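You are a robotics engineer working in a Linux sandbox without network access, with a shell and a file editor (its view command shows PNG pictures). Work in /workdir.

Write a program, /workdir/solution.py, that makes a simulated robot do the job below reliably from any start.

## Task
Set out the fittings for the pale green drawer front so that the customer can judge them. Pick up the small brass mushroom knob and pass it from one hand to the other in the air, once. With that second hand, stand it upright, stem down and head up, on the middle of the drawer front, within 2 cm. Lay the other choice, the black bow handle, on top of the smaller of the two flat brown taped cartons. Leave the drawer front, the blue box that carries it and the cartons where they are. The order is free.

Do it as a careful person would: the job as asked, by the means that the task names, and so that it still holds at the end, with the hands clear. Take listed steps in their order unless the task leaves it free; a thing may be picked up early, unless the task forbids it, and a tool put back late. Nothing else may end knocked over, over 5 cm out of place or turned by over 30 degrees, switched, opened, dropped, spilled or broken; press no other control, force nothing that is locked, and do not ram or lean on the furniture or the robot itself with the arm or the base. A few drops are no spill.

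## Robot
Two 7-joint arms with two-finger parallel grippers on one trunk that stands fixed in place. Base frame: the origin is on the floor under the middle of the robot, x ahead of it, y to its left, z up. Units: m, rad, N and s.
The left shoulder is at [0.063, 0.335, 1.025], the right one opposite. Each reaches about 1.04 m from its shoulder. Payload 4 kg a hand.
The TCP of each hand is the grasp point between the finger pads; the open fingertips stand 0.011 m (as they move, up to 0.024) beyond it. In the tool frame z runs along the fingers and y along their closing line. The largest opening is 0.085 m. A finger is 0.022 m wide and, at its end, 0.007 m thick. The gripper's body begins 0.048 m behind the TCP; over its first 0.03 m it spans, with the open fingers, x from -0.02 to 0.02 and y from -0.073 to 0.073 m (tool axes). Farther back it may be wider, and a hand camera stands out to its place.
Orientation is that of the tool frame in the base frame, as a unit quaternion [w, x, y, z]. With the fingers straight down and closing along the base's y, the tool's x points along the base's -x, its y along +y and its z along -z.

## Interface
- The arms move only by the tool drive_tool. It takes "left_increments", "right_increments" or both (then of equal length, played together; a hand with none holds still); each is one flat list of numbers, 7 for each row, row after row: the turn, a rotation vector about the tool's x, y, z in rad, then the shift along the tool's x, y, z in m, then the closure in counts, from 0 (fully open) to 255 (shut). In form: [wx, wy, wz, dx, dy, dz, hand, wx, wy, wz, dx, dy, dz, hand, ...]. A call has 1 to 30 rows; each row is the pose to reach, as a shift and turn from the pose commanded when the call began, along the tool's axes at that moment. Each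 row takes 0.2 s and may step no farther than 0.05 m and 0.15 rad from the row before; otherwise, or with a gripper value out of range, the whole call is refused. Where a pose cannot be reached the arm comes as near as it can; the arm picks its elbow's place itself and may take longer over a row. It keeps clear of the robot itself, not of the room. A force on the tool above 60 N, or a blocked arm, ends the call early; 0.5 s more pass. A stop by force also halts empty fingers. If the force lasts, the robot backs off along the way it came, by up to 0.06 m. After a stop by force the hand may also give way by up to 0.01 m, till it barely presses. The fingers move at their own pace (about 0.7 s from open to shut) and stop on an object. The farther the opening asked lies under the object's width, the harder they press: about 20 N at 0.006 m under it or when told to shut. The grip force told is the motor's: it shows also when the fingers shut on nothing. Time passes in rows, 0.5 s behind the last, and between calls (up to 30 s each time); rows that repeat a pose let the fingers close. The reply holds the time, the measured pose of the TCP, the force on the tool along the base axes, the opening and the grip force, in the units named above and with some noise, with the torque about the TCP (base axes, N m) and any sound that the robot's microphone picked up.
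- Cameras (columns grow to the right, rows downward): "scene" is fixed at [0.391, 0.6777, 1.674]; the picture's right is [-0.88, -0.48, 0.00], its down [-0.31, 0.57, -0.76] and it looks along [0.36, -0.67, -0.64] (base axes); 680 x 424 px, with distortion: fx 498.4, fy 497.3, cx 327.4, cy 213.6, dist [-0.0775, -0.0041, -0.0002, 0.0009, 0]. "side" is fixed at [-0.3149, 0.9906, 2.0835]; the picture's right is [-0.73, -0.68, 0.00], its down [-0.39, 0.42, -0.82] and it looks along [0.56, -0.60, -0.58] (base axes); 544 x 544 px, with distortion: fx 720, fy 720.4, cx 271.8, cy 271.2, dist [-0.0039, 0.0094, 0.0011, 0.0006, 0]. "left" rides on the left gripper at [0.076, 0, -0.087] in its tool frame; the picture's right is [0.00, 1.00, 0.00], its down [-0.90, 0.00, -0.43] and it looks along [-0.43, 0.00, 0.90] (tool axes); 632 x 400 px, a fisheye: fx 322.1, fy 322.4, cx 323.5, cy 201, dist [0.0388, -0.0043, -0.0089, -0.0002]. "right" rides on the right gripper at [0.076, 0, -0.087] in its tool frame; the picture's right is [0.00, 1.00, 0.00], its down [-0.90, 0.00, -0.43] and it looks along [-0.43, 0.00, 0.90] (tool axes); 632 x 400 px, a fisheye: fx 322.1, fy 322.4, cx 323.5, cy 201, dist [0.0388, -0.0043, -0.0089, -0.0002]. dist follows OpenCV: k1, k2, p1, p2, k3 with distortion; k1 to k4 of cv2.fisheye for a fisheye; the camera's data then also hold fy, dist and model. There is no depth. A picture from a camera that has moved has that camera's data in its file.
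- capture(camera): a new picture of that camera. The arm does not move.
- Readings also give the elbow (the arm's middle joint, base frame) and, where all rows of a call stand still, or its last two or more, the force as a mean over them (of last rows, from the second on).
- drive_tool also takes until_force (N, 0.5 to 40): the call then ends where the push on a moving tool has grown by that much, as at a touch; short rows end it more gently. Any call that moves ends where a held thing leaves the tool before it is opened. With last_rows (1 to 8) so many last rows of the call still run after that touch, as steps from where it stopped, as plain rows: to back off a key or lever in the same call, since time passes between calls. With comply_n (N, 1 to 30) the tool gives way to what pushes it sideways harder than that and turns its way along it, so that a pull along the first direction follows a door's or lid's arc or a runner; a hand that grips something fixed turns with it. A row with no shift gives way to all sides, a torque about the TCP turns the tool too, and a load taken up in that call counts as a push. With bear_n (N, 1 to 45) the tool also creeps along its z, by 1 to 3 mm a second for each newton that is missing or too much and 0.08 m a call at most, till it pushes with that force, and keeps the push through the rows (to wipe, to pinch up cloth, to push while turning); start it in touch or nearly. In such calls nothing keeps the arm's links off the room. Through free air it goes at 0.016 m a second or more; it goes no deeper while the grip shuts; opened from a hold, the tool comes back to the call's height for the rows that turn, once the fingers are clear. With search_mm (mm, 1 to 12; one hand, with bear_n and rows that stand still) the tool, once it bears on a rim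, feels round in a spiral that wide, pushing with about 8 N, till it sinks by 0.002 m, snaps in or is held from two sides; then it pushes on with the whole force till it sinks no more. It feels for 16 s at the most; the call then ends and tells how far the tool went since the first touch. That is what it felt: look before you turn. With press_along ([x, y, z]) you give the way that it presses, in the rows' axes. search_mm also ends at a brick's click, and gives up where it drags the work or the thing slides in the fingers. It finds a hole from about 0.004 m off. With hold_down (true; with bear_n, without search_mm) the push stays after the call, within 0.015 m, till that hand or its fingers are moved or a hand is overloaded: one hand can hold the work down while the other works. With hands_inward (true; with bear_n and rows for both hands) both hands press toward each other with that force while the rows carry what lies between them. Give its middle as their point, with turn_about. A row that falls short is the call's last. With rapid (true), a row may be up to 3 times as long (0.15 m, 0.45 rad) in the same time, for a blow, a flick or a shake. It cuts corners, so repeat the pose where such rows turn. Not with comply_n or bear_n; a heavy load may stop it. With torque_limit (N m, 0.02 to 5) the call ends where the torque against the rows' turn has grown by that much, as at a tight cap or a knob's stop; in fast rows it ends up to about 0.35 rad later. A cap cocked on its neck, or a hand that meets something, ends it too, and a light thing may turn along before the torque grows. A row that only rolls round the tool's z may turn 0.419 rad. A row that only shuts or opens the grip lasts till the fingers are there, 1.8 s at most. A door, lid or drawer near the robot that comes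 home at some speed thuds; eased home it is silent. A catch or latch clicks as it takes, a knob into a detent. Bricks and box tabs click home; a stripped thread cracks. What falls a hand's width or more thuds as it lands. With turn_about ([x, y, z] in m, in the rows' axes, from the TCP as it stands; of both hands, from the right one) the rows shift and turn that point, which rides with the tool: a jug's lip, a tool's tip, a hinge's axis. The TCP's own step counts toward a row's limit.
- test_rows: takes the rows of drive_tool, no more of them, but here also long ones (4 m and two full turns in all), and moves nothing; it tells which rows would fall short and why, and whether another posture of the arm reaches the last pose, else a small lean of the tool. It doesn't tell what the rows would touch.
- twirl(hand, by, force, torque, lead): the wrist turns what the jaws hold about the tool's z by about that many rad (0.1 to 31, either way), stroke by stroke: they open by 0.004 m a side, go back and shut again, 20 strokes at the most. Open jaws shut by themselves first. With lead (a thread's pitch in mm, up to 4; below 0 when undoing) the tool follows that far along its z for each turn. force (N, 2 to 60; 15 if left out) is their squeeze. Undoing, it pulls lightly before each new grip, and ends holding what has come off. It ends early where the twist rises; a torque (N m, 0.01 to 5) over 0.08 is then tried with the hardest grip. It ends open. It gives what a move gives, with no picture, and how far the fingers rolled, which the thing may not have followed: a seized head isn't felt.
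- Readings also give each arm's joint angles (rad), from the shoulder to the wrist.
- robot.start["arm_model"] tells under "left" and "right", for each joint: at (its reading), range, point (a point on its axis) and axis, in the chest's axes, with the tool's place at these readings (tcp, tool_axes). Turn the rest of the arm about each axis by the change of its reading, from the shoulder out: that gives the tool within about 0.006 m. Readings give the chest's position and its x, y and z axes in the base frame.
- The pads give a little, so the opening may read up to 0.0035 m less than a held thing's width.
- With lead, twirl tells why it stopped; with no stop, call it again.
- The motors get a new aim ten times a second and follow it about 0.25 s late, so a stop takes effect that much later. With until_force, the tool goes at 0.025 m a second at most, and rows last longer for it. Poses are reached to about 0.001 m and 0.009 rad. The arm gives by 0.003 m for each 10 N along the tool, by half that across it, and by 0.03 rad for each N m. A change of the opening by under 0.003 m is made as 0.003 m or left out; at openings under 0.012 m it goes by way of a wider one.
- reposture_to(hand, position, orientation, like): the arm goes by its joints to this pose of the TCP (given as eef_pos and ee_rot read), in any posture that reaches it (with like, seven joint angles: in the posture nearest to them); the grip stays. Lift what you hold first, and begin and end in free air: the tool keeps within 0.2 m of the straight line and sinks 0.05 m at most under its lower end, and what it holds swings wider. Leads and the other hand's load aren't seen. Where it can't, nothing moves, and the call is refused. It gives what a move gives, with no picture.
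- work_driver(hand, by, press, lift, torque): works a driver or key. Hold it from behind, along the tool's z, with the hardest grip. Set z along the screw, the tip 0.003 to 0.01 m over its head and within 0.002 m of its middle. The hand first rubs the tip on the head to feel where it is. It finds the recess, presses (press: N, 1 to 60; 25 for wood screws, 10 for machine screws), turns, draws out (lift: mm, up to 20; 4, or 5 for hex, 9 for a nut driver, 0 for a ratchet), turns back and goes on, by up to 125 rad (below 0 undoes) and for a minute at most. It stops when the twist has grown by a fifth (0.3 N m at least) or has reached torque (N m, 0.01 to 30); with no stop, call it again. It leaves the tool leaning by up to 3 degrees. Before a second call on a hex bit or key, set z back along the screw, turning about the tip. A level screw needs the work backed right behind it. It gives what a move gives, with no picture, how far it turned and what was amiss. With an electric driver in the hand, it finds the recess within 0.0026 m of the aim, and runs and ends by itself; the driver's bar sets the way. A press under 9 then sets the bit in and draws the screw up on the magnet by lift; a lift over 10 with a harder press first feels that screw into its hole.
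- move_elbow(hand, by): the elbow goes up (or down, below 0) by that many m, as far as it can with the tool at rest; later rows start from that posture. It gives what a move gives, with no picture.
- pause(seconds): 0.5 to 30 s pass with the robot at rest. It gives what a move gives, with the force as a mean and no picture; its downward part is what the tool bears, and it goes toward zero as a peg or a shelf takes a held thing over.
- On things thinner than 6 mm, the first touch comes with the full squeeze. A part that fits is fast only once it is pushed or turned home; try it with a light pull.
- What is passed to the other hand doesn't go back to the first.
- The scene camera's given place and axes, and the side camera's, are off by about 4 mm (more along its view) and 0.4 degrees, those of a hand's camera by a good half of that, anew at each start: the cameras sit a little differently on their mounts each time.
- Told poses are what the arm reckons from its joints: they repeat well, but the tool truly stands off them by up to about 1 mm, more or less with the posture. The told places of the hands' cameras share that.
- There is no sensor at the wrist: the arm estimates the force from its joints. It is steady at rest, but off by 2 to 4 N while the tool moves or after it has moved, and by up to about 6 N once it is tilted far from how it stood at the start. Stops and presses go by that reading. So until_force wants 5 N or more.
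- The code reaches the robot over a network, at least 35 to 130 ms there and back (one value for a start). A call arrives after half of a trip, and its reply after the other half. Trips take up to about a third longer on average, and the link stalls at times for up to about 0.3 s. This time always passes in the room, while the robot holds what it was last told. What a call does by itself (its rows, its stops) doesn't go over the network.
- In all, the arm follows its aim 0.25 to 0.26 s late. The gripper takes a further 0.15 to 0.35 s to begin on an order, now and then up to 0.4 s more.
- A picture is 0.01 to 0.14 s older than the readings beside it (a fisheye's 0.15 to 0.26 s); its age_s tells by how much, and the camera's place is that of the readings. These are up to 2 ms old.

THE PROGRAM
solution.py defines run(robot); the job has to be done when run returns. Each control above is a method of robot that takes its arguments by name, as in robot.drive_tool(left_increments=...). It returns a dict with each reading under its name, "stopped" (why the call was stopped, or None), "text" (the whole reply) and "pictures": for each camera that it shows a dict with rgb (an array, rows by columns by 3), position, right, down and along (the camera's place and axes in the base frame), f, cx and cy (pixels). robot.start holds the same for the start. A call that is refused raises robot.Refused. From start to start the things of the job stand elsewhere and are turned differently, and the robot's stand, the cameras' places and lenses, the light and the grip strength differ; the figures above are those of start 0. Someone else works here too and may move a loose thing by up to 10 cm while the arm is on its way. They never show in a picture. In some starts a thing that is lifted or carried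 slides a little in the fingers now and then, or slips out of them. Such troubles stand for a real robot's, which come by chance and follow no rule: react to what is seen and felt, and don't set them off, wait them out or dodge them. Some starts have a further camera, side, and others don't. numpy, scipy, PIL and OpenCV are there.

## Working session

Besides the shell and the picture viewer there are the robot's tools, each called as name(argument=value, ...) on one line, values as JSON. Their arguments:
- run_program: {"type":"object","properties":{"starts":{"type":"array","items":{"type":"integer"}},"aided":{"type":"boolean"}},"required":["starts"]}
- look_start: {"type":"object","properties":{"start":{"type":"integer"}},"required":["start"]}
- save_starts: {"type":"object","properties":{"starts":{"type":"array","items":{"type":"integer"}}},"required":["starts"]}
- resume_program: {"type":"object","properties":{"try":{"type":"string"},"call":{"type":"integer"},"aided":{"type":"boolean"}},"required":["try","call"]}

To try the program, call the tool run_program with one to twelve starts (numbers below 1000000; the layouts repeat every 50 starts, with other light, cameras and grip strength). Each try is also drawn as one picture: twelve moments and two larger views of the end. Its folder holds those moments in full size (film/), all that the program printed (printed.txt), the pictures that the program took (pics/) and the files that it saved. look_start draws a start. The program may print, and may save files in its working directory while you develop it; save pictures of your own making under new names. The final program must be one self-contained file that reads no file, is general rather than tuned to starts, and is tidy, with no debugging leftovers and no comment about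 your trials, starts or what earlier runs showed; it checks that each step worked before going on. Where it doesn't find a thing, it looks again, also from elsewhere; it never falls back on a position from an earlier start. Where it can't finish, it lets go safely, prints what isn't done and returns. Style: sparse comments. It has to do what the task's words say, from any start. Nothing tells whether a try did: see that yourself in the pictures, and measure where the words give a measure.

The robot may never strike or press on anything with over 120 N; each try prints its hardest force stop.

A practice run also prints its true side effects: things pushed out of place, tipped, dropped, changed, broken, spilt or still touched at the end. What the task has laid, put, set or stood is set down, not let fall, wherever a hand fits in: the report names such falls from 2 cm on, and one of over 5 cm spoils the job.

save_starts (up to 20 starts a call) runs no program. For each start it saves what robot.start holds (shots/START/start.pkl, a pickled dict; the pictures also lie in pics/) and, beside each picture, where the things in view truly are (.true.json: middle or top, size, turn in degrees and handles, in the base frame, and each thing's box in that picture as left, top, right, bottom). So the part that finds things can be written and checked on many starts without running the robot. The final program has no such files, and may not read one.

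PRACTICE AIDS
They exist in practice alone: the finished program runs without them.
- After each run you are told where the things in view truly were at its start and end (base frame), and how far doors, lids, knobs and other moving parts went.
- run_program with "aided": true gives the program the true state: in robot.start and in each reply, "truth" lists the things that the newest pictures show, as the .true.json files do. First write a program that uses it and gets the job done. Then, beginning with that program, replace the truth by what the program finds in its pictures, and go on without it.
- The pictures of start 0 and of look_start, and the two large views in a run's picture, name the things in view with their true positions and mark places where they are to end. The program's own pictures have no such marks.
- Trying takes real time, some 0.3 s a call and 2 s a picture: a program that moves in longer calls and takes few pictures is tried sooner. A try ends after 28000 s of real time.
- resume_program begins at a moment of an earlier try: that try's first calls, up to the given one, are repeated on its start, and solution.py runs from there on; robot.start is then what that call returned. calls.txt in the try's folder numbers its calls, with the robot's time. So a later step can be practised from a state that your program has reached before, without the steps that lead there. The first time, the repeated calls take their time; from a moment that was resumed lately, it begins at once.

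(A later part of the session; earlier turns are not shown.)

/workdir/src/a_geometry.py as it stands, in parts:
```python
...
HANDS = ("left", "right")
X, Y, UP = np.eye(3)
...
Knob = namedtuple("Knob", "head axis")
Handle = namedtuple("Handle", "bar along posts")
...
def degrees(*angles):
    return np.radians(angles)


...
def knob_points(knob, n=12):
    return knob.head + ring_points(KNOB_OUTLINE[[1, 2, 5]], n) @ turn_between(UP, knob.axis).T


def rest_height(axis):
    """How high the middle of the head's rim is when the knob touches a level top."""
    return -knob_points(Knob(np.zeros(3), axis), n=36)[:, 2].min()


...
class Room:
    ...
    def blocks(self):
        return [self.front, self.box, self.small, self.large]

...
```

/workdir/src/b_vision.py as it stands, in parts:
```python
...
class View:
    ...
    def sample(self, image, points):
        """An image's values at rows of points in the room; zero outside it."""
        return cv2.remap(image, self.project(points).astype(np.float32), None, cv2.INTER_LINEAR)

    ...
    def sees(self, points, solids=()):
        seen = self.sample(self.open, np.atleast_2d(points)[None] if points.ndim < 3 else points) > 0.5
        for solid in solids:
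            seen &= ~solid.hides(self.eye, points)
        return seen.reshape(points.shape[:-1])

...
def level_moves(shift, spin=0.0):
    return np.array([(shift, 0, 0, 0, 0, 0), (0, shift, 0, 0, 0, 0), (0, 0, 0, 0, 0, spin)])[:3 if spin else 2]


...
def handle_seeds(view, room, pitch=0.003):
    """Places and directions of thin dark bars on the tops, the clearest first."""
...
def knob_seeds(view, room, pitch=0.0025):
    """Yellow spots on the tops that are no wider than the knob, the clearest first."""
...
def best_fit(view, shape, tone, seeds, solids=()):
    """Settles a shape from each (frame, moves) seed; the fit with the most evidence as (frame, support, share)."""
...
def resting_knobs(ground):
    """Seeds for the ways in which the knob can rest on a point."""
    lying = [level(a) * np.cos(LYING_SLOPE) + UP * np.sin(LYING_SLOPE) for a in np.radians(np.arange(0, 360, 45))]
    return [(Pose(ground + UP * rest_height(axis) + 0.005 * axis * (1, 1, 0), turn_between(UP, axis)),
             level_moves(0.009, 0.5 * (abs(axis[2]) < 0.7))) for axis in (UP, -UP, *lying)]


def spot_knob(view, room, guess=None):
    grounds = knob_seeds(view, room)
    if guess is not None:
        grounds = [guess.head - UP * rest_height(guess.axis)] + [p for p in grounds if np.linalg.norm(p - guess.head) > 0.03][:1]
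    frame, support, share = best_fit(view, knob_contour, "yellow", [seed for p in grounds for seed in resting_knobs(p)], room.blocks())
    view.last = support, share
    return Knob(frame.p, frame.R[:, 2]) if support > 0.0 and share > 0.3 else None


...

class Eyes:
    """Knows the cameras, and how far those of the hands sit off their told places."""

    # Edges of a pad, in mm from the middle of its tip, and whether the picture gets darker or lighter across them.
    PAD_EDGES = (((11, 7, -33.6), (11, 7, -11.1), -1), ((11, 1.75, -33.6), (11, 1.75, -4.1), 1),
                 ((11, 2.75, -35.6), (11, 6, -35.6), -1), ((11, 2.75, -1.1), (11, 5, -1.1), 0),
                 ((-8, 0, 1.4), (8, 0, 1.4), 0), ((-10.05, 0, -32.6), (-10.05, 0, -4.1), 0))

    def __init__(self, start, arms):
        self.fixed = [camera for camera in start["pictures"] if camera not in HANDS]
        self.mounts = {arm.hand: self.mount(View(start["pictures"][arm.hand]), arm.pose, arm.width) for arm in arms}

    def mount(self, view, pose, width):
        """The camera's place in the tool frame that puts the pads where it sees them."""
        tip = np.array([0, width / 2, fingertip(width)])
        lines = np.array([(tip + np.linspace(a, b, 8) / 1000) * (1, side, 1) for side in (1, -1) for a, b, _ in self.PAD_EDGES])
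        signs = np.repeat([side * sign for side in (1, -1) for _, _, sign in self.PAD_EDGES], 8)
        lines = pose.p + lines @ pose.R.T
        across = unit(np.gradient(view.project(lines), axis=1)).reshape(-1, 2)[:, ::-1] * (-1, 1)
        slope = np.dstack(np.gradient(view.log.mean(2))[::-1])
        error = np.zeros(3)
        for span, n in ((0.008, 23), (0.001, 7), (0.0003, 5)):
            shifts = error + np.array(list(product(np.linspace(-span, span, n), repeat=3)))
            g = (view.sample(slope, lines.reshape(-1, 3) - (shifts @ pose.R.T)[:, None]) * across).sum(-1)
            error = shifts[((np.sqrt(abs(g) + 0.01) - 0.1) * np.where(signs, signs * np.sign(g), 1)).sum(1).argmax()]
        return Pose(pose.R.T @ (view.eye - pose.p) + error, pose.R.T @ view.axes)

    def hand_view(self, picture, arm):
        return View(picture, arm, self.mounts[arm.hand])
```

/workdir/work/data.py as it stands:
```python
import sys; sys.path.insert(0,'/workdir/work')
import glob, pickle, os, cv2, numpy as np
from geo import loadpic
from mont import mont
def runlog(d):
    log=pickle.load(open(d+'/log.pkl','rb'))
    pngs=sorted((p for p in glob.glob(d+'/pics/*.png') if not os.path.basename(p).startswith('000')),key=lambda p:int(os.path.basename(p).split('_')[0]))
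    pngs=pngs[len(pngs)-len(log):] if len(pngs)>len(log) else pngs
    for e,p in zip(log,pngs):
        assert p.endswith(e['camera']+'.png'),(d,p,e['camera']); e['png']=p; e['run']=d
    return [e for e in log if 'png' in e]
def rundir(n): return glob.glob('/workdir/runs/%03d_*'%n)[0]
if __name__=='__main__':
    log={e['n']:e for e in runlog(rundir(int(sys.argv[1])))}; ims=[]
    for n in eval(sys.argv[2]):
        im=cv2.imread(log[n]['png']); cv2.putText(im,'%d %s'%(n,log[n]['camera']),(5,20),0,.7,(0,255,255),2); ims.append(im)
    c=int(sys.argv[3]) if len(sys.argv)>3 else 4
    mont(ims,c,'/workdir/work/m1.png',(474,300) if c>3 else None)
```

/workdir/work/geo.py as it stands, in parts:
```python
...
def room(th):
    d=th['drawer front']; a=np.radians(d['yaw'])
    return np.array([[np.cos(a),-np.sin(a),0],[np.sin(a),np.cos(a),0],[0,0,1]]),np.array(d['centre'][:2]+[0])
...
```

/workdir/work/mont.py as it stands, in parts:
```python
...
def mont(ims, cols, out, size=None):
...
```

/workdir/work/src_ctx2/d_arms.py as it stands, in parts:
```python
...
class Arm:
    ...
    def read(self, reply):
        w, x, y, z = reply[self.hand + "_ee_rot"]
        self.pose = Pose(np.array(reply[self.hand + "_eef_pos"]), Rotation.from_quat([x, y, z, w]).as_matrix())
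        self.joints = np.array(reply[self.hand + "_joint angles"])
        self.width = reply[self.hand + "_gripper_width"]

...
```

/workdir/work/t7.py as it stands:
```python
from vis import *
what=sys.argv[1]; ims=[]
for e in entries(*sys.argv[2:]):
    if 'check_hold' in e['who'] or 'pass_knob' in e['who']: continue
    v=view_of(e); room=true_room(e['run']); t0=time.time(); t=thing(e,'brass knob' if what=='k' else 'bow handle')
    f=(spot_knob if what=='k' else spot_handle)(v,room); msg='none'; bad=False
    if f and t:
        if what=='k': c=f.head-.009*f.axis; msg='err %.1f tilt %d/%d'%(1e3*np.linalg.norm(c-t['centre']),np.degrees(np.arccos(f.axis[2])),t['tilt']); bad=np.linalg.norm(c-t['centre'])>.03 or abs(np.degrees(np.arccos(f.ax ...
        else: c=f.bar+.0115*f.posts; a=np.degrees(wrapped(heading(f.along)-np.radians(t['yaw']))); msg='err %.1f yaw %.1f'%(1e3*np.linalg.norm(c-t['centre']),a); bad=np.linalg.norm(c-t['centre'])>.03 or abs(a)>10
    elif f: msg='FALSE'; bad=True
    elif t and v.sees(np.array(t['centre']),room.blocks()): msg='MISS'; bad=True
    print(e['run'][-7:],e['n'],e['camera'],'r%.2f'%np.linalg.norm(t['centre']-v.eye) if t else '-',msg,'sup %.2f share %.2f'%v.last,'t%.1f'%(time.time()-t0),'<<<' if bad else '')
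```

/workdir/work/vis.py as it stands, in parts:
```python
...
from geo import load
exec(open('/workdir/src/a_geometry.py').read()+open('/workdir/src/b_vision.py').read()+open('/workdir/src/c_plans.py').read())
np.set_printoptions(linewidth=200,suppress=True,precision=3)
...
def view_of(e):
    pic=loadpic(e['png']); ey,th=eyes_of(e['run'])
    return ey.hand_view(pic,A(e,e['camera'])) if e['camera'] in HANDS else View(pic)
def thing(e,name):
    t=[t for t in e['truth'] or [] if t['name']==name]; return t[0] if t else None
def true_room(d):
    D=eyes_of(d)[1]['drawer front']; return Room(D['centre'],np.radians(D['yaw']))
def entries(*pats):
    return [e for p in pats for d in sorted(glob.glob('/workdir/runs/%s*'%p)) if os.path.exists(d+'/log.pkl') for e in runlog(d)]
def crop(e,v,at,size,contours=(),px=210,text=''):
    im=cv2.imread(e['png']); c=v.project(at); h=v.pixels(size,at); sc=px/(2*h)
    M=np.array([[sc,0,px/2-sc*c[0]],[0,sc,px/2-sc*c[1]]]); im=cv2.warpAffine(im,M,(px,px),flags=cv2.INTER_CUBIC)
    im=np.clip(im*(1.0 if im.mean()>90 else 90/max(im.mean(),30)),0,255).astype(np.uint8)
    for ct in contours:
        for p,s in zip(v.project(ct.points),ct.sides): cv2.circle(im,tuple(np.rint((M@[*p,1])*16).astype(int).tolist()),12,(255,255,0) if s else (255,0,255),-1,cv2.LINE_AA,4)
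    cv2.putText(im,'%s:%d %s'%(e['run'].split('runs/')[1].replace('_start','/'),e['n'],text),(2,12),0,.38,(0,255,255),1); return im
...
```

View /workdir/work/m1.png

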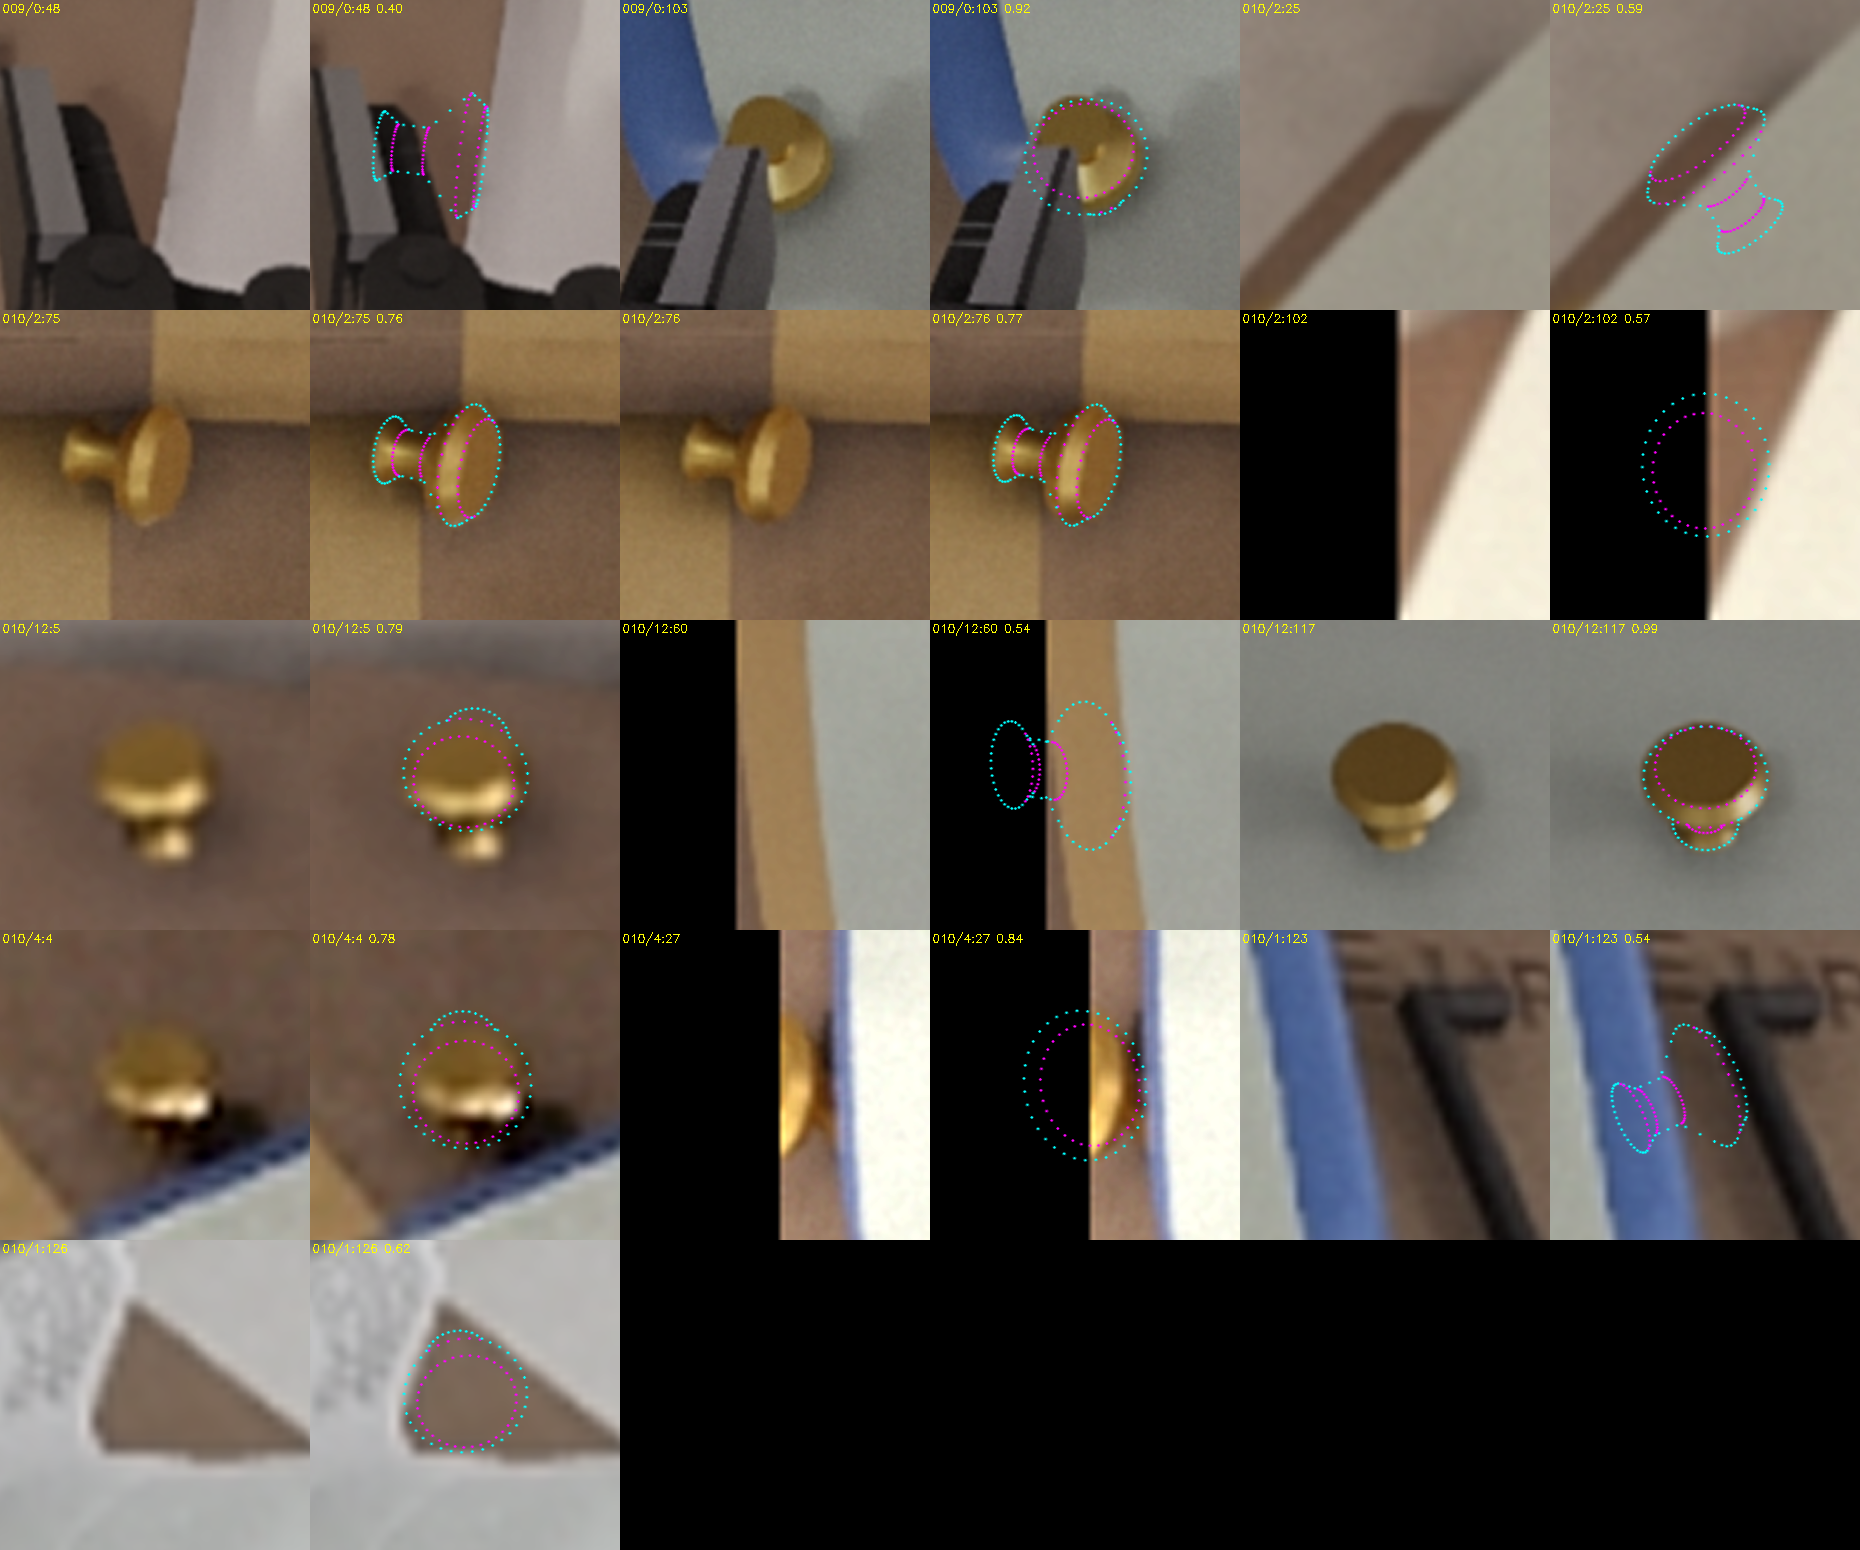

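```bash
cd /workdir; python3 - <<'E'
s=open('src/b_vision.py').read()
old=s[s.index('def spot_knob'):s.index('class Eyes')]
new='''def yellowness(view, knob):
    points = knob.head + 0.7 * (knob_points(knob) - knob.head)
    return np.percentile(view.sample(view.tones["yellow"] * view.open, points[None]), 80)


def spot_knob(view, room, guess=None):
    grounds = knob_seeds(view, room)
    if guess is not None:
        grounds = [guess.head - UP * rest_height(guess.axis)] + [p for p in grounds if np.linalg.norm(p - guess.head) > 0.03][:1]
    frame, support, share = best_fit(view, knob_contour, "yellow", [seed for p in grounds for seed in resting_knobs(p)], room.blocks())
    view.last = support, share, frame and yellowness(view, Knob(frame.p, frame.R[:, 2])) or 0
    return Knob(frame.p, frame.R[:, 2]) if support > 0.0 and share > 0.3 else None


def spot_handle(view, room):
    frame, support, share = best_fit(view, handle_contour, "black", [(seed, level_moves(0.012, 0.08)) for seed in handle_seeds(view, room)], room.blocks())
    view.last = support, share, 0
    return Handle(frame.p, frame.R[:, 0], frame.R[:, 1]) if support > 0.0 and share > 0.3 else None


'''
s=s.replace(old,new)
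open('src/b_vision.py','w').write(s)
s=open('work/t7.py').read()
s=s.replace("'sup %.2f share %.2f'%v.last","'sup %.2f share %.2f y %.2f'%v.last").replace("    v=view_of(e); room","    if 'start1' in e['run'][-6:] and e['n']>127 or e['run'].endswith('start2') and e['n']>84: continue\n    v=view_of(e); room")
s=s.replace("bad=np.linalg.norm(c-t['centre'])>.03 or abs(np.degrees(np.arccos(f.axis[2]))-t['tilt'])>20","bad=np.linalg.norm(c-t['centre'])>.03 or (abs(np.degrees(np.arccos(f.axis[2]))-t['tilt'])>20 and np.linalg.norm(c-v.eye)<.4)")
open('work/t7.py','w').write(s)
E
cd work; (python3 t7.py k 009 010 > k.txt &  python3 t7.py h 009 010 > h.txt; wait); grep '<<<' k.txt | sort -k14 -n | tail -12; echo; grep -v '<<<' k.txt | grep err | sort -k14 -n | head -12; echo;  grep '<<<' h.txt | sort -k10 -n | tail -12; echo; grep -v '<<<' h.txt | grep err | sort -k10 -n | head -8; grep "start12 117" k.txt; python3 - <<'E'
import sys; sys.path.insert(0,'/workdir/work')
from vis import *
e=[e for e in entries('010_start12') if e['n']==117][0]; print(thing(e,'brass knob'),thing(e,'drawer front'),spot_knob(view_of(e),true_room(e['run'])))
E
```

```text
start29 5 left r1.03 err 138.1 tilt 72/0 sup 0.44 share 1.00 y 0.21 t0.3 <<<
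_start1 6 right r1.03 err 484.7 tilt 72/0 sup 0.41 share 1.00 y 0.23 t0.5 <<<
_start4 6 right r0.98 err 484.6 tilt 72/0 sup 0.43 share 1.00 y 0.25 t0.7 <<<
start12 6 right r1.09 err 524.2 tilt 72/0 sup 0.43 share 1.00 y 0.26 t0.8 <<<
start12 60 left r0.48 err 152.6 tilt 180/0 sup 0.54 share 0.54 y 0.37 t1.0 <<<
start12 61 left r0.48 err 177.3 tilt 72/0 sup 0.53 share 0.55 y 0.37 t0.9 <<<
start24 6 right r0.85 err 262.9 tilt 72/0 sup 0.51 share 0.63 y 0.37 t0.7 <<<
_start2 78 scene r1.29 err 65.5 tilt 72/72 sup 0.50 share 0.95 y 0.42 t0.7 <<<
_start2 83 scene r1.29 err 223.6 tilt 72/72 sup 0.48 share 1.00 y 0.43 t0.7 <<<
start24 72 left r0.13 err 11.0 tilt 72/0 sup 0.45 share 0.45 y 0.49 t1.5 <<<
_start0 103 left r0.25 err 6.5 tilt 0/180 sup 0.92 share 0.71 y 0.71 t1.0 <<<
_start4 4 side r1.63 err 135.3 tilt 72/0 sup 0.78 share 1.00 y 0.77 t0.7 <<<

start24 50 left r0.19 err 0.8 tilt 0/0 sup 1.05 share 1.00 y 0.24 t1.1 
_start4 50 left r0.19 err 2.0 tilt 0/0 sup 1.08 share 1.00 y 0.35 t1.0 
start24 68 left r0.19 err 0.2 tilt 0/0 sup 1.00 share 0.69 y 0.40 t1.1 
start24 70 left r0.16 err 0.7 tilt 0/0 sup 1.00 share 0.53 y 0.46 t1.2 
_start1 50 left r0.20 err 0.7 tilt 0/0 sup 1.12 share 1.00 y 0.47 t1.0 
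start12 83 left r0.20 err 0.4 tilt 0/0 sup 1.11 share 1.00 y 0.47 t1.1 
_start4 52 left r0.15 err 1.9 tilt 0/0 sup 1.05 share 1.00 y 0.52 t1.3 
start12 85 left r0.16 err 0.5 tilt 0/0 sup 1.07 share 1.00 y 0.52 t1.1 
_start1 127 right r0.35 err 1.9 tilt 72/72 sup 0.81 share 1.00 y 0.53 t0.7 
_start1 124 right r0.35 err 1.6 tilt 72/72 sup 0.80 share 1.00 y 0.54 t0.7 
_start1 52 left r0.16 err 0.9 tilt 0/0 sup 1.09 share 1.00 y 0.54 t1.3 
_start1 122 right r0.35 err 1.5 tilt 72/72 sup 0.81 share 1.00 y 0.55 t0.7 

_start4 7 left r1.21 err 1093.2 yaw -56.6 sup 0.77 share 1.00 y 0.00 t1.2 <<<
_start1 31 left r0.42 err 296.2 yaw 169.6 sup 0.79 share 0.61 y 0.00 t0.8 <<<
_start2 78 scene r1.08 err 365.4 yaw -8.9 sup 0.79 share 1.00 y 0.00 t1.1 <<<
_start2 83 scene r1.08 err 661.6 yaw -98.7 sup 0.80 share 0.84 y 0.00 t1.1 <<<
_start4 54 left r0.37 err 362.4 yaw 166.4 sup 0.80 share 0.43 y 0.00 t1.3 <<<
_start1 122 right r0.50 err 409.3 yaw 78.6 sup 0.93 share 0.61 y 0.00 t0.5 <<<
_start1 124 right r0.50 err 409.5 yaw 78.5 sup 0.93 share 0.61 y 0.00 t0.5 <<<
_start1 127 right r0.50 err 409.5 yaw 78.9 sup 0.93 share 0.61 y 0.00 t0.5 <<<
start12 87 left r0.45 err 432.0 yaw 80.0 sup 1.00 share 0.39 y 0.00 t1.1 <<<
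_start1 88 right r0.25 err 351.5 yaw -9.1 sup 1.01 share 0.34 y 0.00 t0.7 <<<
start24 72 left r0.36 err 435.8 yaw 77.3 sup 1.02 share 0.42 y 0.00 t1.1 <<<
_start1 90 right r0.24 err 348.7 yaw -9.7 sup 1.09 share 0.34 y 0.00 t0.8 <<<

_start0 48 right r0.29 err 1.7 yaw -0.2 sup 1.10 share 1.00 y 0.00 t1.2 
start29 31 right r0.13 err 1.5 yaw 0.8 sup 1.10 share 1.00 y 0.00 t0.6 
start29 44 right r0.16 err 1.7 yaw 0.3 sup 1.10 share 1.00 y 0.00 t0.6 
start29 61 right r0.13 err 0.6 yaw 0.1 sup 1.10 share 1.00 y 0.00 t0.8 
start29 16 right r0.13 err 0.8 yaw 0.5 sup 1.11 share 1.00 y 0.00 t0.6 
start29 59 right r0.16 err 0.8 yaw 0.2 sup 1.11 share 1.00 y 0.00 t0.6 
start29 29 right r0.16 err 0.3 yaw 0.7 sup 1.12 share 1.00 y 0.00 t0.5 
start29 46 right r0.13 err 0.1 yaw 0.3 sup 1.12 share 1.00 y 0.00 t0.7 
start12 117 left r0.29 err 9.8 tilt 0/0 sup 0.99 share 1.00 y 0.76 t0.8 
{'name': 'brass knob', 'centre': [0.77, 0.281, 1.087], 'size': [0.031, 0.031, 0.026], 'yaw': 132.0, 'tilt': 0, 'foot_top_z': [1.074, 1.1]} {'name': 'drawer front', 'centre': [0.77, 0.281, 1.058], 'size': [0.3, 0.14, 0.018], 'yaw': 0.0, 'tilt': 0, 'foot_top_z': [1.049, 1.067]} Knob(head=array([0.777, 0.28 , 1.089]), axis=array([0., 0., 1.]))
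```

```bash
cd /workdir/work; python3 - <<'E'
from vis import *
ims=[]
for e in entries('009','010'):
    if e['camera'] not in HANDS: continue
    v=view_of(e); room=true_room(e['run']); c=room.front.top; r=np.linalg.norm(c-v.eye); t=thing(e,'brass knob')
    if r<.3 and v.sees(c):
        ims.append(crop(e,v,c,.04,[],310,'r%.2f'%r))
        print(e['run'][-7:],e['n'],'%.2f'%r,t and (t['centre'],t['foot_top_z'],t['tilt']),c)
mont(ims[:30],6,'/workdir/work/m1.png')
E
tail -22 ../runs/010_start12/printed.txt | cut -c1-220
```

```text
_start0 48 0.29 ([0.975, 0.231, 0.988], [0.975, 1.001], 0) [0.87  0.08  1.067]
_start0 84 0.19 ([0.847, 0.085, 1.124], [1.103, 1.144], 94) [0.87  0.08  1.067]
_start0 88 0.16 ([0.848, 0.086, 1.125], [1.105, 1.146], 94) [0.87  0.08  1.067]
_start0 94 0.16 ([0.848, 0.085, 1.127], [1.106, 1.147], 88) [0.87  0.08  1.067]
_start0 103 0.29 ([0.814, 0.135, 1.08], [1.067, 1.093], 180) [0.87  0.08  1.067]
_start0 107 0.24 ([0.814, 0.135, 1.08], [1.067, 1.093], 180) [0.87  0.08  1.067]
_start0 109 0.20 ([0.814, 0.135, 1.08], [1.067, 1.093], 180) [0.87  0.08  1.067]
_start0 111 0.18 ([0.814, 0.135, 1.08], [1.067, 1.093], 180) [0.87  0.08  1.067]
_start0 115 0.19 ([0.814, 0.135, 1.095], [1.082, 1.108], 180) [0.87  0.08  1.067]
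_start1 27 0.23 ([0.808, 0.469, 0.988], [0.975, 1.001], 0) [0.77  0.28  1.067]
_start1 28 0.23 ([0.808, 0.469, 0.988], [0.975, 1.001], 0) [0.77  0.28  1.067]
_start1 62 0.19 ([0.753, 0.28, 1.121], [1.1, 1.142], 30) [0.77  0.28  1.067]
_start1 64 0.21 ([0.753, 0.28, 1.121], [1.1, 1.142], 30) [0.77  0.28  1.067]
_start1 68 0.18 ([0.753, 0.279, 1.122], [1.101, 1.143], 30) [0.77  0.28  1.067]
_start1 82 0.29 ([0.794, 0.242, 1.08], [1.067, 1.093], 180) [0.77  0.28  1.067]
_start1 86 0.21 ([0.794, 0.242, 1.08], [1.067, 1.093], 180) [0.77  0.28  1.067]
_start1 101 0.26 ([0.636, 0.143, 0.933], [0.92, 0.946], 180) [0.77  0.28  1.067]
start12 60 0.23 ([0.875, 0.509, 0.988], [0.975, 1.001], 0) [0.77  0.28  1.067]
start12 61 0.23 ([0.875, 0.509, 0.988], [0.975, 1.001], 0) [0.77  0.28  1.067]
start12 95 0.19 ([0.753, 0.279, 1.12], [1.099, 1.141], 30) [0.77  0.28  1.067]
start12 97 0.21 ([0.753, 0.279, 1.12], [1.099, 1.141], 30) [0.77  0.28  1.067]
start12 101 0.18 ([0.753, 0.279, 1.12], [1.099, 1.141], 30) [0.77  0.28  1.067]
start12 107 0.18 ([0.753, 0.279, 1.12], [1.099, 1.141], 30) [0.77  0.28  1.067]
start12 109 0.15 ([0.77, 0.281, 1.095], [1.081, 1.108], 1) [0.77  0.28  1.067]
start24 25 0.28 ([0.97, 0.113, 0.988], [0.975, 1.001], 0) [0.82  0.03  1.067]
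start24 31 0.21 ([0.97, 0.113, 0.988], [0.975, 1.001], 0) [0.82  0.03  1.067]
start24 82 0.21 ([0.803, 0.026, 1.122], [1.1, 1.145], 48) [0.82  0.03  1.067]
start24 92 0.15 ([0.82, 0.03, 1.094], [1.081, 1.107], 0) [0.82  0.03  1.067]
start24 100 0.29 ([0.82, 0.03, 1.08], [1.067, 1.093], 0) [0.82  0.03  1.067]
_start4 27 0.22 ([0.902, 0.366, 0.988], [0.975, 1.001], 0) [0.87  0.18  1.067]
_start4 28 0.22 ([0.902, 0.366, 0.988], [0.975, 1.001], 0) [0.87  0.18  1.067]
_start4 75 0.15 ([0.876, 0.179, 1.097], [1.082, 1.111], 4) [0.87  0.18  1.067]
_start4 83 0.29 ([0.875, 0.178, 1.08], [1.067, 1.093], 0) [0.87  0.18  1.067]
99 t162 R jaws<grip<pass_knob<knob_step 1 [0.739, 0.27, 1.128] q [-2.2, -0.9, -2.5, 1.1, 0.7, -0.4, -0.6] w31.6 F [-1.1, -2.2, 0.6]   
100 t163 R grip<pass_knob<knob_step 2 [0.739, 0.27, 1.128] q [-2.2, -0.9, -2.5, 1.1, 0.7, -0.4, -0.6] w31.6 F [-1.1, -2.3, 0.5]   
101 capture right look<pass_knob<knob_step 
102 t164 L jaws<release<pass_knob<knob_step 1 [0.744, 0.285, 1.142] q [-0.3, 0.7, -0.8, 0.7, 0.2, 1.3, 0.6] w40.0 F [-2.1, 1.0, 0.0]   
103 t167 L release<pass_knob<knob_step 9 [0.717, 0.307, 1.203] q [-0.4, 0.7, -0.8, 0.6, 0.2, 1.5, 0.6] w40.0 F [-3.7, 0.2, 1.2]   
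104 t170 L rest<pass_knob<knob_step 4 [0.696, 0.317, 1.222] q [-0.4, 0.6, -0.8, 0.6, 0.2, 1.5, 0.6] w40.0 F [-2.2, -1.4, 0.4] stopped in row 4 (left hand): the arm was blocked (hand on something o  cpu 1.3
106 t176 L unwind<rest<pass_knob<knob_step 0 [0.472, 0.396, 1.304] q [-0.2, -0.4, 0.0, 1.8, -0.0, 0.7, 0.0] w40.0 F [-2.3, -0.5, 0.2]   
107 capture right look<check_hold<knob_step 
   DEV held [ 1.6 -0.5 16.1] believed [ 1.5 -0.1 15.3] tilt 30 believed 29.6
108 t178 R travel<go<set_down<knob_step 8 [0.761, 0.267, 1.104] q [-2.4, -1.0, -2.6, 0.9, 1.2, -0.7, -1.5] w31.6 F [-2.0, -1.2, 0.0]   
109 capture right look<check_hold<set_down<knob_step 
   DEV held [ 2.3 -0.6 16.7] believed [ 1.5 -0.1 15.3] tilt 1 believed 0.4
110 t180 R line<set_down<knob_step 4 [0.762, 0.266, 1.097] q [-2.4, -1.0, -2.5, 0.9, 1.2, -0.7, -1.5] w31.6 F [-1.4, -2.8, 2.6]   
111 t181 R touch<set_down<knob_step 4 [0.762, 0.266, 1.096] q [-2.4, -1.0, -2.5, 0.9, 1.1, -0.7, -1.5] w31.6 F [-1.7, -2.6, 5.8]   
112 t182 R jaws<release<set_down<knob_step 1 [0.762, 0.266, 1.096] q [-2.4, -1.0, -2.5, 0.9, 1.1, -0.7, -1.5] w44.4 F [-3.0, -1.9, 0.3]   
113 t185 R release<set_down<knob_step 9 [0.725, 0.21, 1.106] q [-2.4, -0.9, -2.5, 1.2, 1.1, -0.8, -1.3] w44.4 F [-1.6, -2.4, 0.7]   
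114 t191 R rest<go<look_at 26 [0.477, -0.397, 1.305] q [-1.1, -0.4, -0.4, 1.8, 2.4, -0.9, -2.5] w44.4 F [-0.7, -0.7, 1.0]   
115 t199 R unwind<rest<go<look_at<search 0 [0.479, -0.397, 1.305] q [-0.1, -0.4, 0.0, 1.8, -0.0, 0.7, 0.0] w44.4 F [-1.0, 0.1, 0.9]   
116 t202 L travel<go<look_at 9 [0.632, 0.29, 1.21] q [-0.1, 0.0, -0.1, 1.7, -0.0, 0.5, 0.0] w40.0 F [-2.2, -0.2, 0.0]   
117 capture left look<look_at<search<knob_step 
knob True
118 t204 L rest<finish 9 [0.472, 0.398, 1.305] q [-0.2, -0.4, 0.0, 1.8, -0.0, 0.7, 0.0] w40.0 F [-3.0, -1.6, -0.7]   
```

View /workdir/work/m1.png

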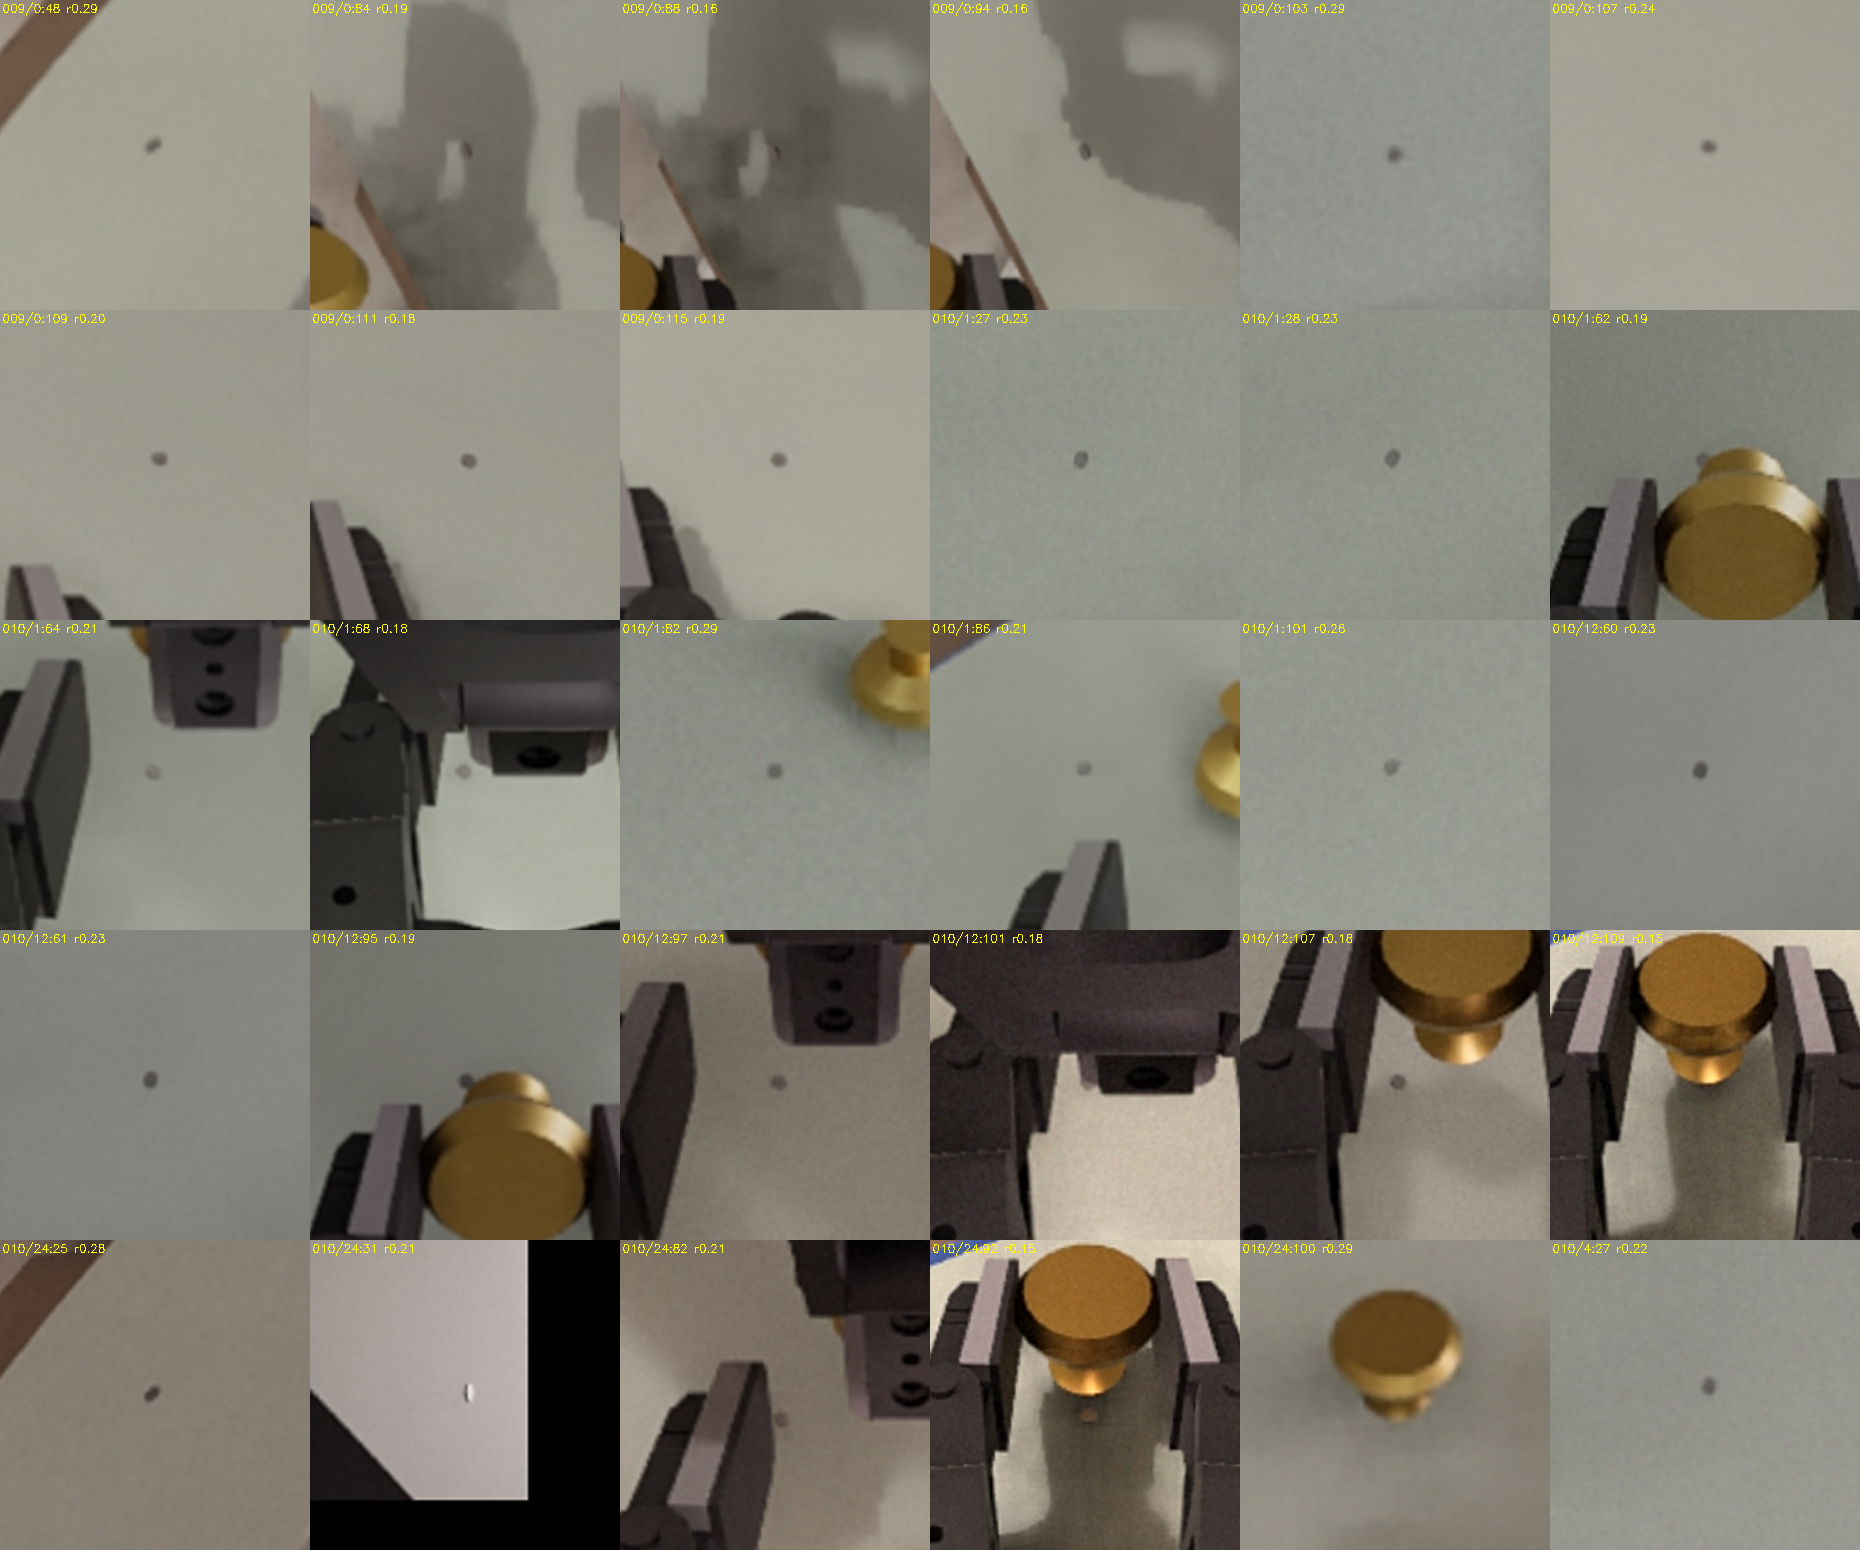

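```bash
cd /workdir; ls runs/010_start12 runs/010_start12/film; python3 - <<'E'
import sys; sys.path.insert(0,'/workdir/work')
from vis import *
ims=[]
for e in entries('010_start12'):
    if e['n'] in (107,109,117):
        ims.append(cv2.imread(e['png'])); print(e['n'],e['truth'])
for p in sorted(glob.glob('/workdir/runs/010_start12/film/*'))[-3:]: ims.append(cv2.imread(p)); print(p,ims[-1].shape)
mont(ims,2,'/workdir/work/m1.png',(948,600))
E
```

```text
runs/010_start12:
calls.txt
film
film.png
log.pkl
pics
printed.txt
solution.py

runs/010_start12/film:
00_0s.png
01_15s.png
02_28s.png
03_48s.png
04_64s.png
05_75s.png
06_95s.png
07_106s.png
08_131s.png
09_160s.png
10_181s.png
11_204s.png
107 [{'name': 'brass knob', 'centre': [0.753, 0.279, 1.12], 'size': [0.031, 0.031, 0.026], 'yaw': 120.0, 'tilt': 30, 'foot_top_z': [1.099, 1.141]}, {'name': 'drawer front', 'centre': [0.77, 0.28, 1.058], 'size': [0.3, 0.14, 0.018], 'yaw': 0.0, 'tilt': 0, 'foot_top_z': [1.049, 1.067]}, {'name': 'bow handle', 'centre': [0.809, 0.096, 0.981], 'size': [0.15, 0.032, 0.012], 'yaw': -169.0, 'tilt': 0, 'foot_top_z': [0.975, 0.987]}, {'name': 'runner kit carton', 'centre': [0.808, 0.297, 0.947], 'size': [0.58, 0.262, 0.055], 'yaw': -90.0, 'tilt': 0, 'foot_top_z': [0.92, 0.975]}, {'name': 'lunch box lid', 'centre': [0.787, 0.28, 1.042], 'handles': [[0.718, 0.28, 1.025]], 'moves': 'turns', 'axis': [0.0, 1.0, 0.0], 'pivot': [0.861, 0.28, 1.019], 'now': -0.0, 'shut_open': [0.0, 105.0]}, {'name': 'lunch box', 'centre': [0.79, 0.28, 0.996], 'size': [0.21, 0.138, 0.043], 'yaw': -90.0, 'tilt': 0, 'foot_top_z': [0.975, 1.018]}, {'name': 'flat pack carton', 'centre': [0.768, 0.333, 0.895], 'size': [0.66, 0.31, 0.05], 'yaw': -89.0, 'tilt': 0, 'foot_top_z': [0.87, 0.92]}]
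109 [{'name': 'brass knob', 'centre': [0.77, 0.281, 1.095], 'size': [0.031, 0.031, 0.026], 'yaw': 132.0, 'tilt': 1, 'foot_top_z': [1.081, 1.108]}, {'name': 'drawer front', 'centre': [0.77, 0.28, 1.058], 'size': [0.3, 0.14, 0.018], 'yaw': 0.0, 'tilt': 0, 'foot_top_z': [1.049, 1.067]}, {'name': 'bow handle', 'centre': [0.809, 0.096, 0.981], 'size': [0.15, 0.032, 0.012], 'yaw': -169.0, 'tilt': 0, 'foot_top_z': [0.975, 0.987]}, {'name': 'runner kit carton', 'centre': [0.808, 0.297, 0.947], 'size': [0.58, 0.262, 0.055], 'yaw': -90.0, 'tilt': 0, 'foot_top_z': [0.92, 0.975]}, {'name': 'lunch box lid', 'centre': [0.787, 0.28, 1.042], 'handles': [[0.718, 0.28, 1.025]], 'moves': 'turns', 'axis': [0.0, 1.0, 0.0], 'pivot': [0.861, 0.28, 1.019], 'now': -0.0, 'shut_open': [0.0, 105.0]}, {'name': 'lunch box', 'centre': [0.79, 0.28, 0.996], 'size': [0.21, 0.138, 0.043], 'yaw': -90.0, 'tilt': 0, 'foot_top_z': [0.975, 1.018]}, {'name': 'flat pack carton', 'centre': [0.768, 0.333, 0.895], 'size': [0.66, 0.31, 0.05], 'yaw': -89.0, 'tilt': 0, 'foot_top_z': [0.87, 0.92]}]
117 [{'name': 'brass knob', 'centre': [0.77, 0.281, 1.087], 'size': [0.031, 0.031, 0.026], 'yaw': 132.0, 'tilt': 0, 'foot_top_z': [1.074, 1.1]}, {'name': 'drawer front', 'centre': [0.77, 0.281, 1.058], 'size': [0.3, 0.14, 0.018], 'yaw': 0.0, 'tilt': 0, 'foot_top_z': [1.049, 1.067]}, {'name': 'bow handle', 'centre': [0.809, 0.096, 0.981], 'size': [0.15, 0.032, 0.012], 'yaw': -169.0, 'tilt': 0, 'foot_top_z': [0.975, 0.987]}, {'name': 'runner kit carton', 'centre': [0.808, 0.297, 0.947], 'size': [0.58, 0.262, 0.055], 'yaw': -90.0, 'tilt': 0, 'foot_top_z': [0.92, 0.975]}, {'name': 'lunch box lid', 'centre': [0.787, 0.28, 1.042], 'handles': [[0.718, 0.28, 1.025]], 'moves': 'turns', 'axis': [0.0, 1.0, 0.0], 'pivot': [0.861, 0.28,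 1.019], 'now': -0.0, 'shut_open': [0.0, 105.0]}, {'name': 'lunch box', 'centre': [0.79, 0.28, 0.996], 'size': [0.21, 0.138, 0.043], 'yaw': -90.0, 'tilt': 0, 'foot_top_z': [0.975, 1.018]}, {'name': 'flat pack carton', 'centre': [0.768, 0.333, 0.895], 'size': [0.66, 0.31, 0.05], 'yaw': -89.0, 'tilt': 0, 'foot_top_z': [0.87, 0.92]}]
/workdir/runs/010_start12/film/09_160s.png (400, 640, 3)
/workdir/runs/010_start12/film/10_181s.png (400, 640, 3)
/workdir/runs/010_start12/film/11_204s.png (400, 640, 3)
```

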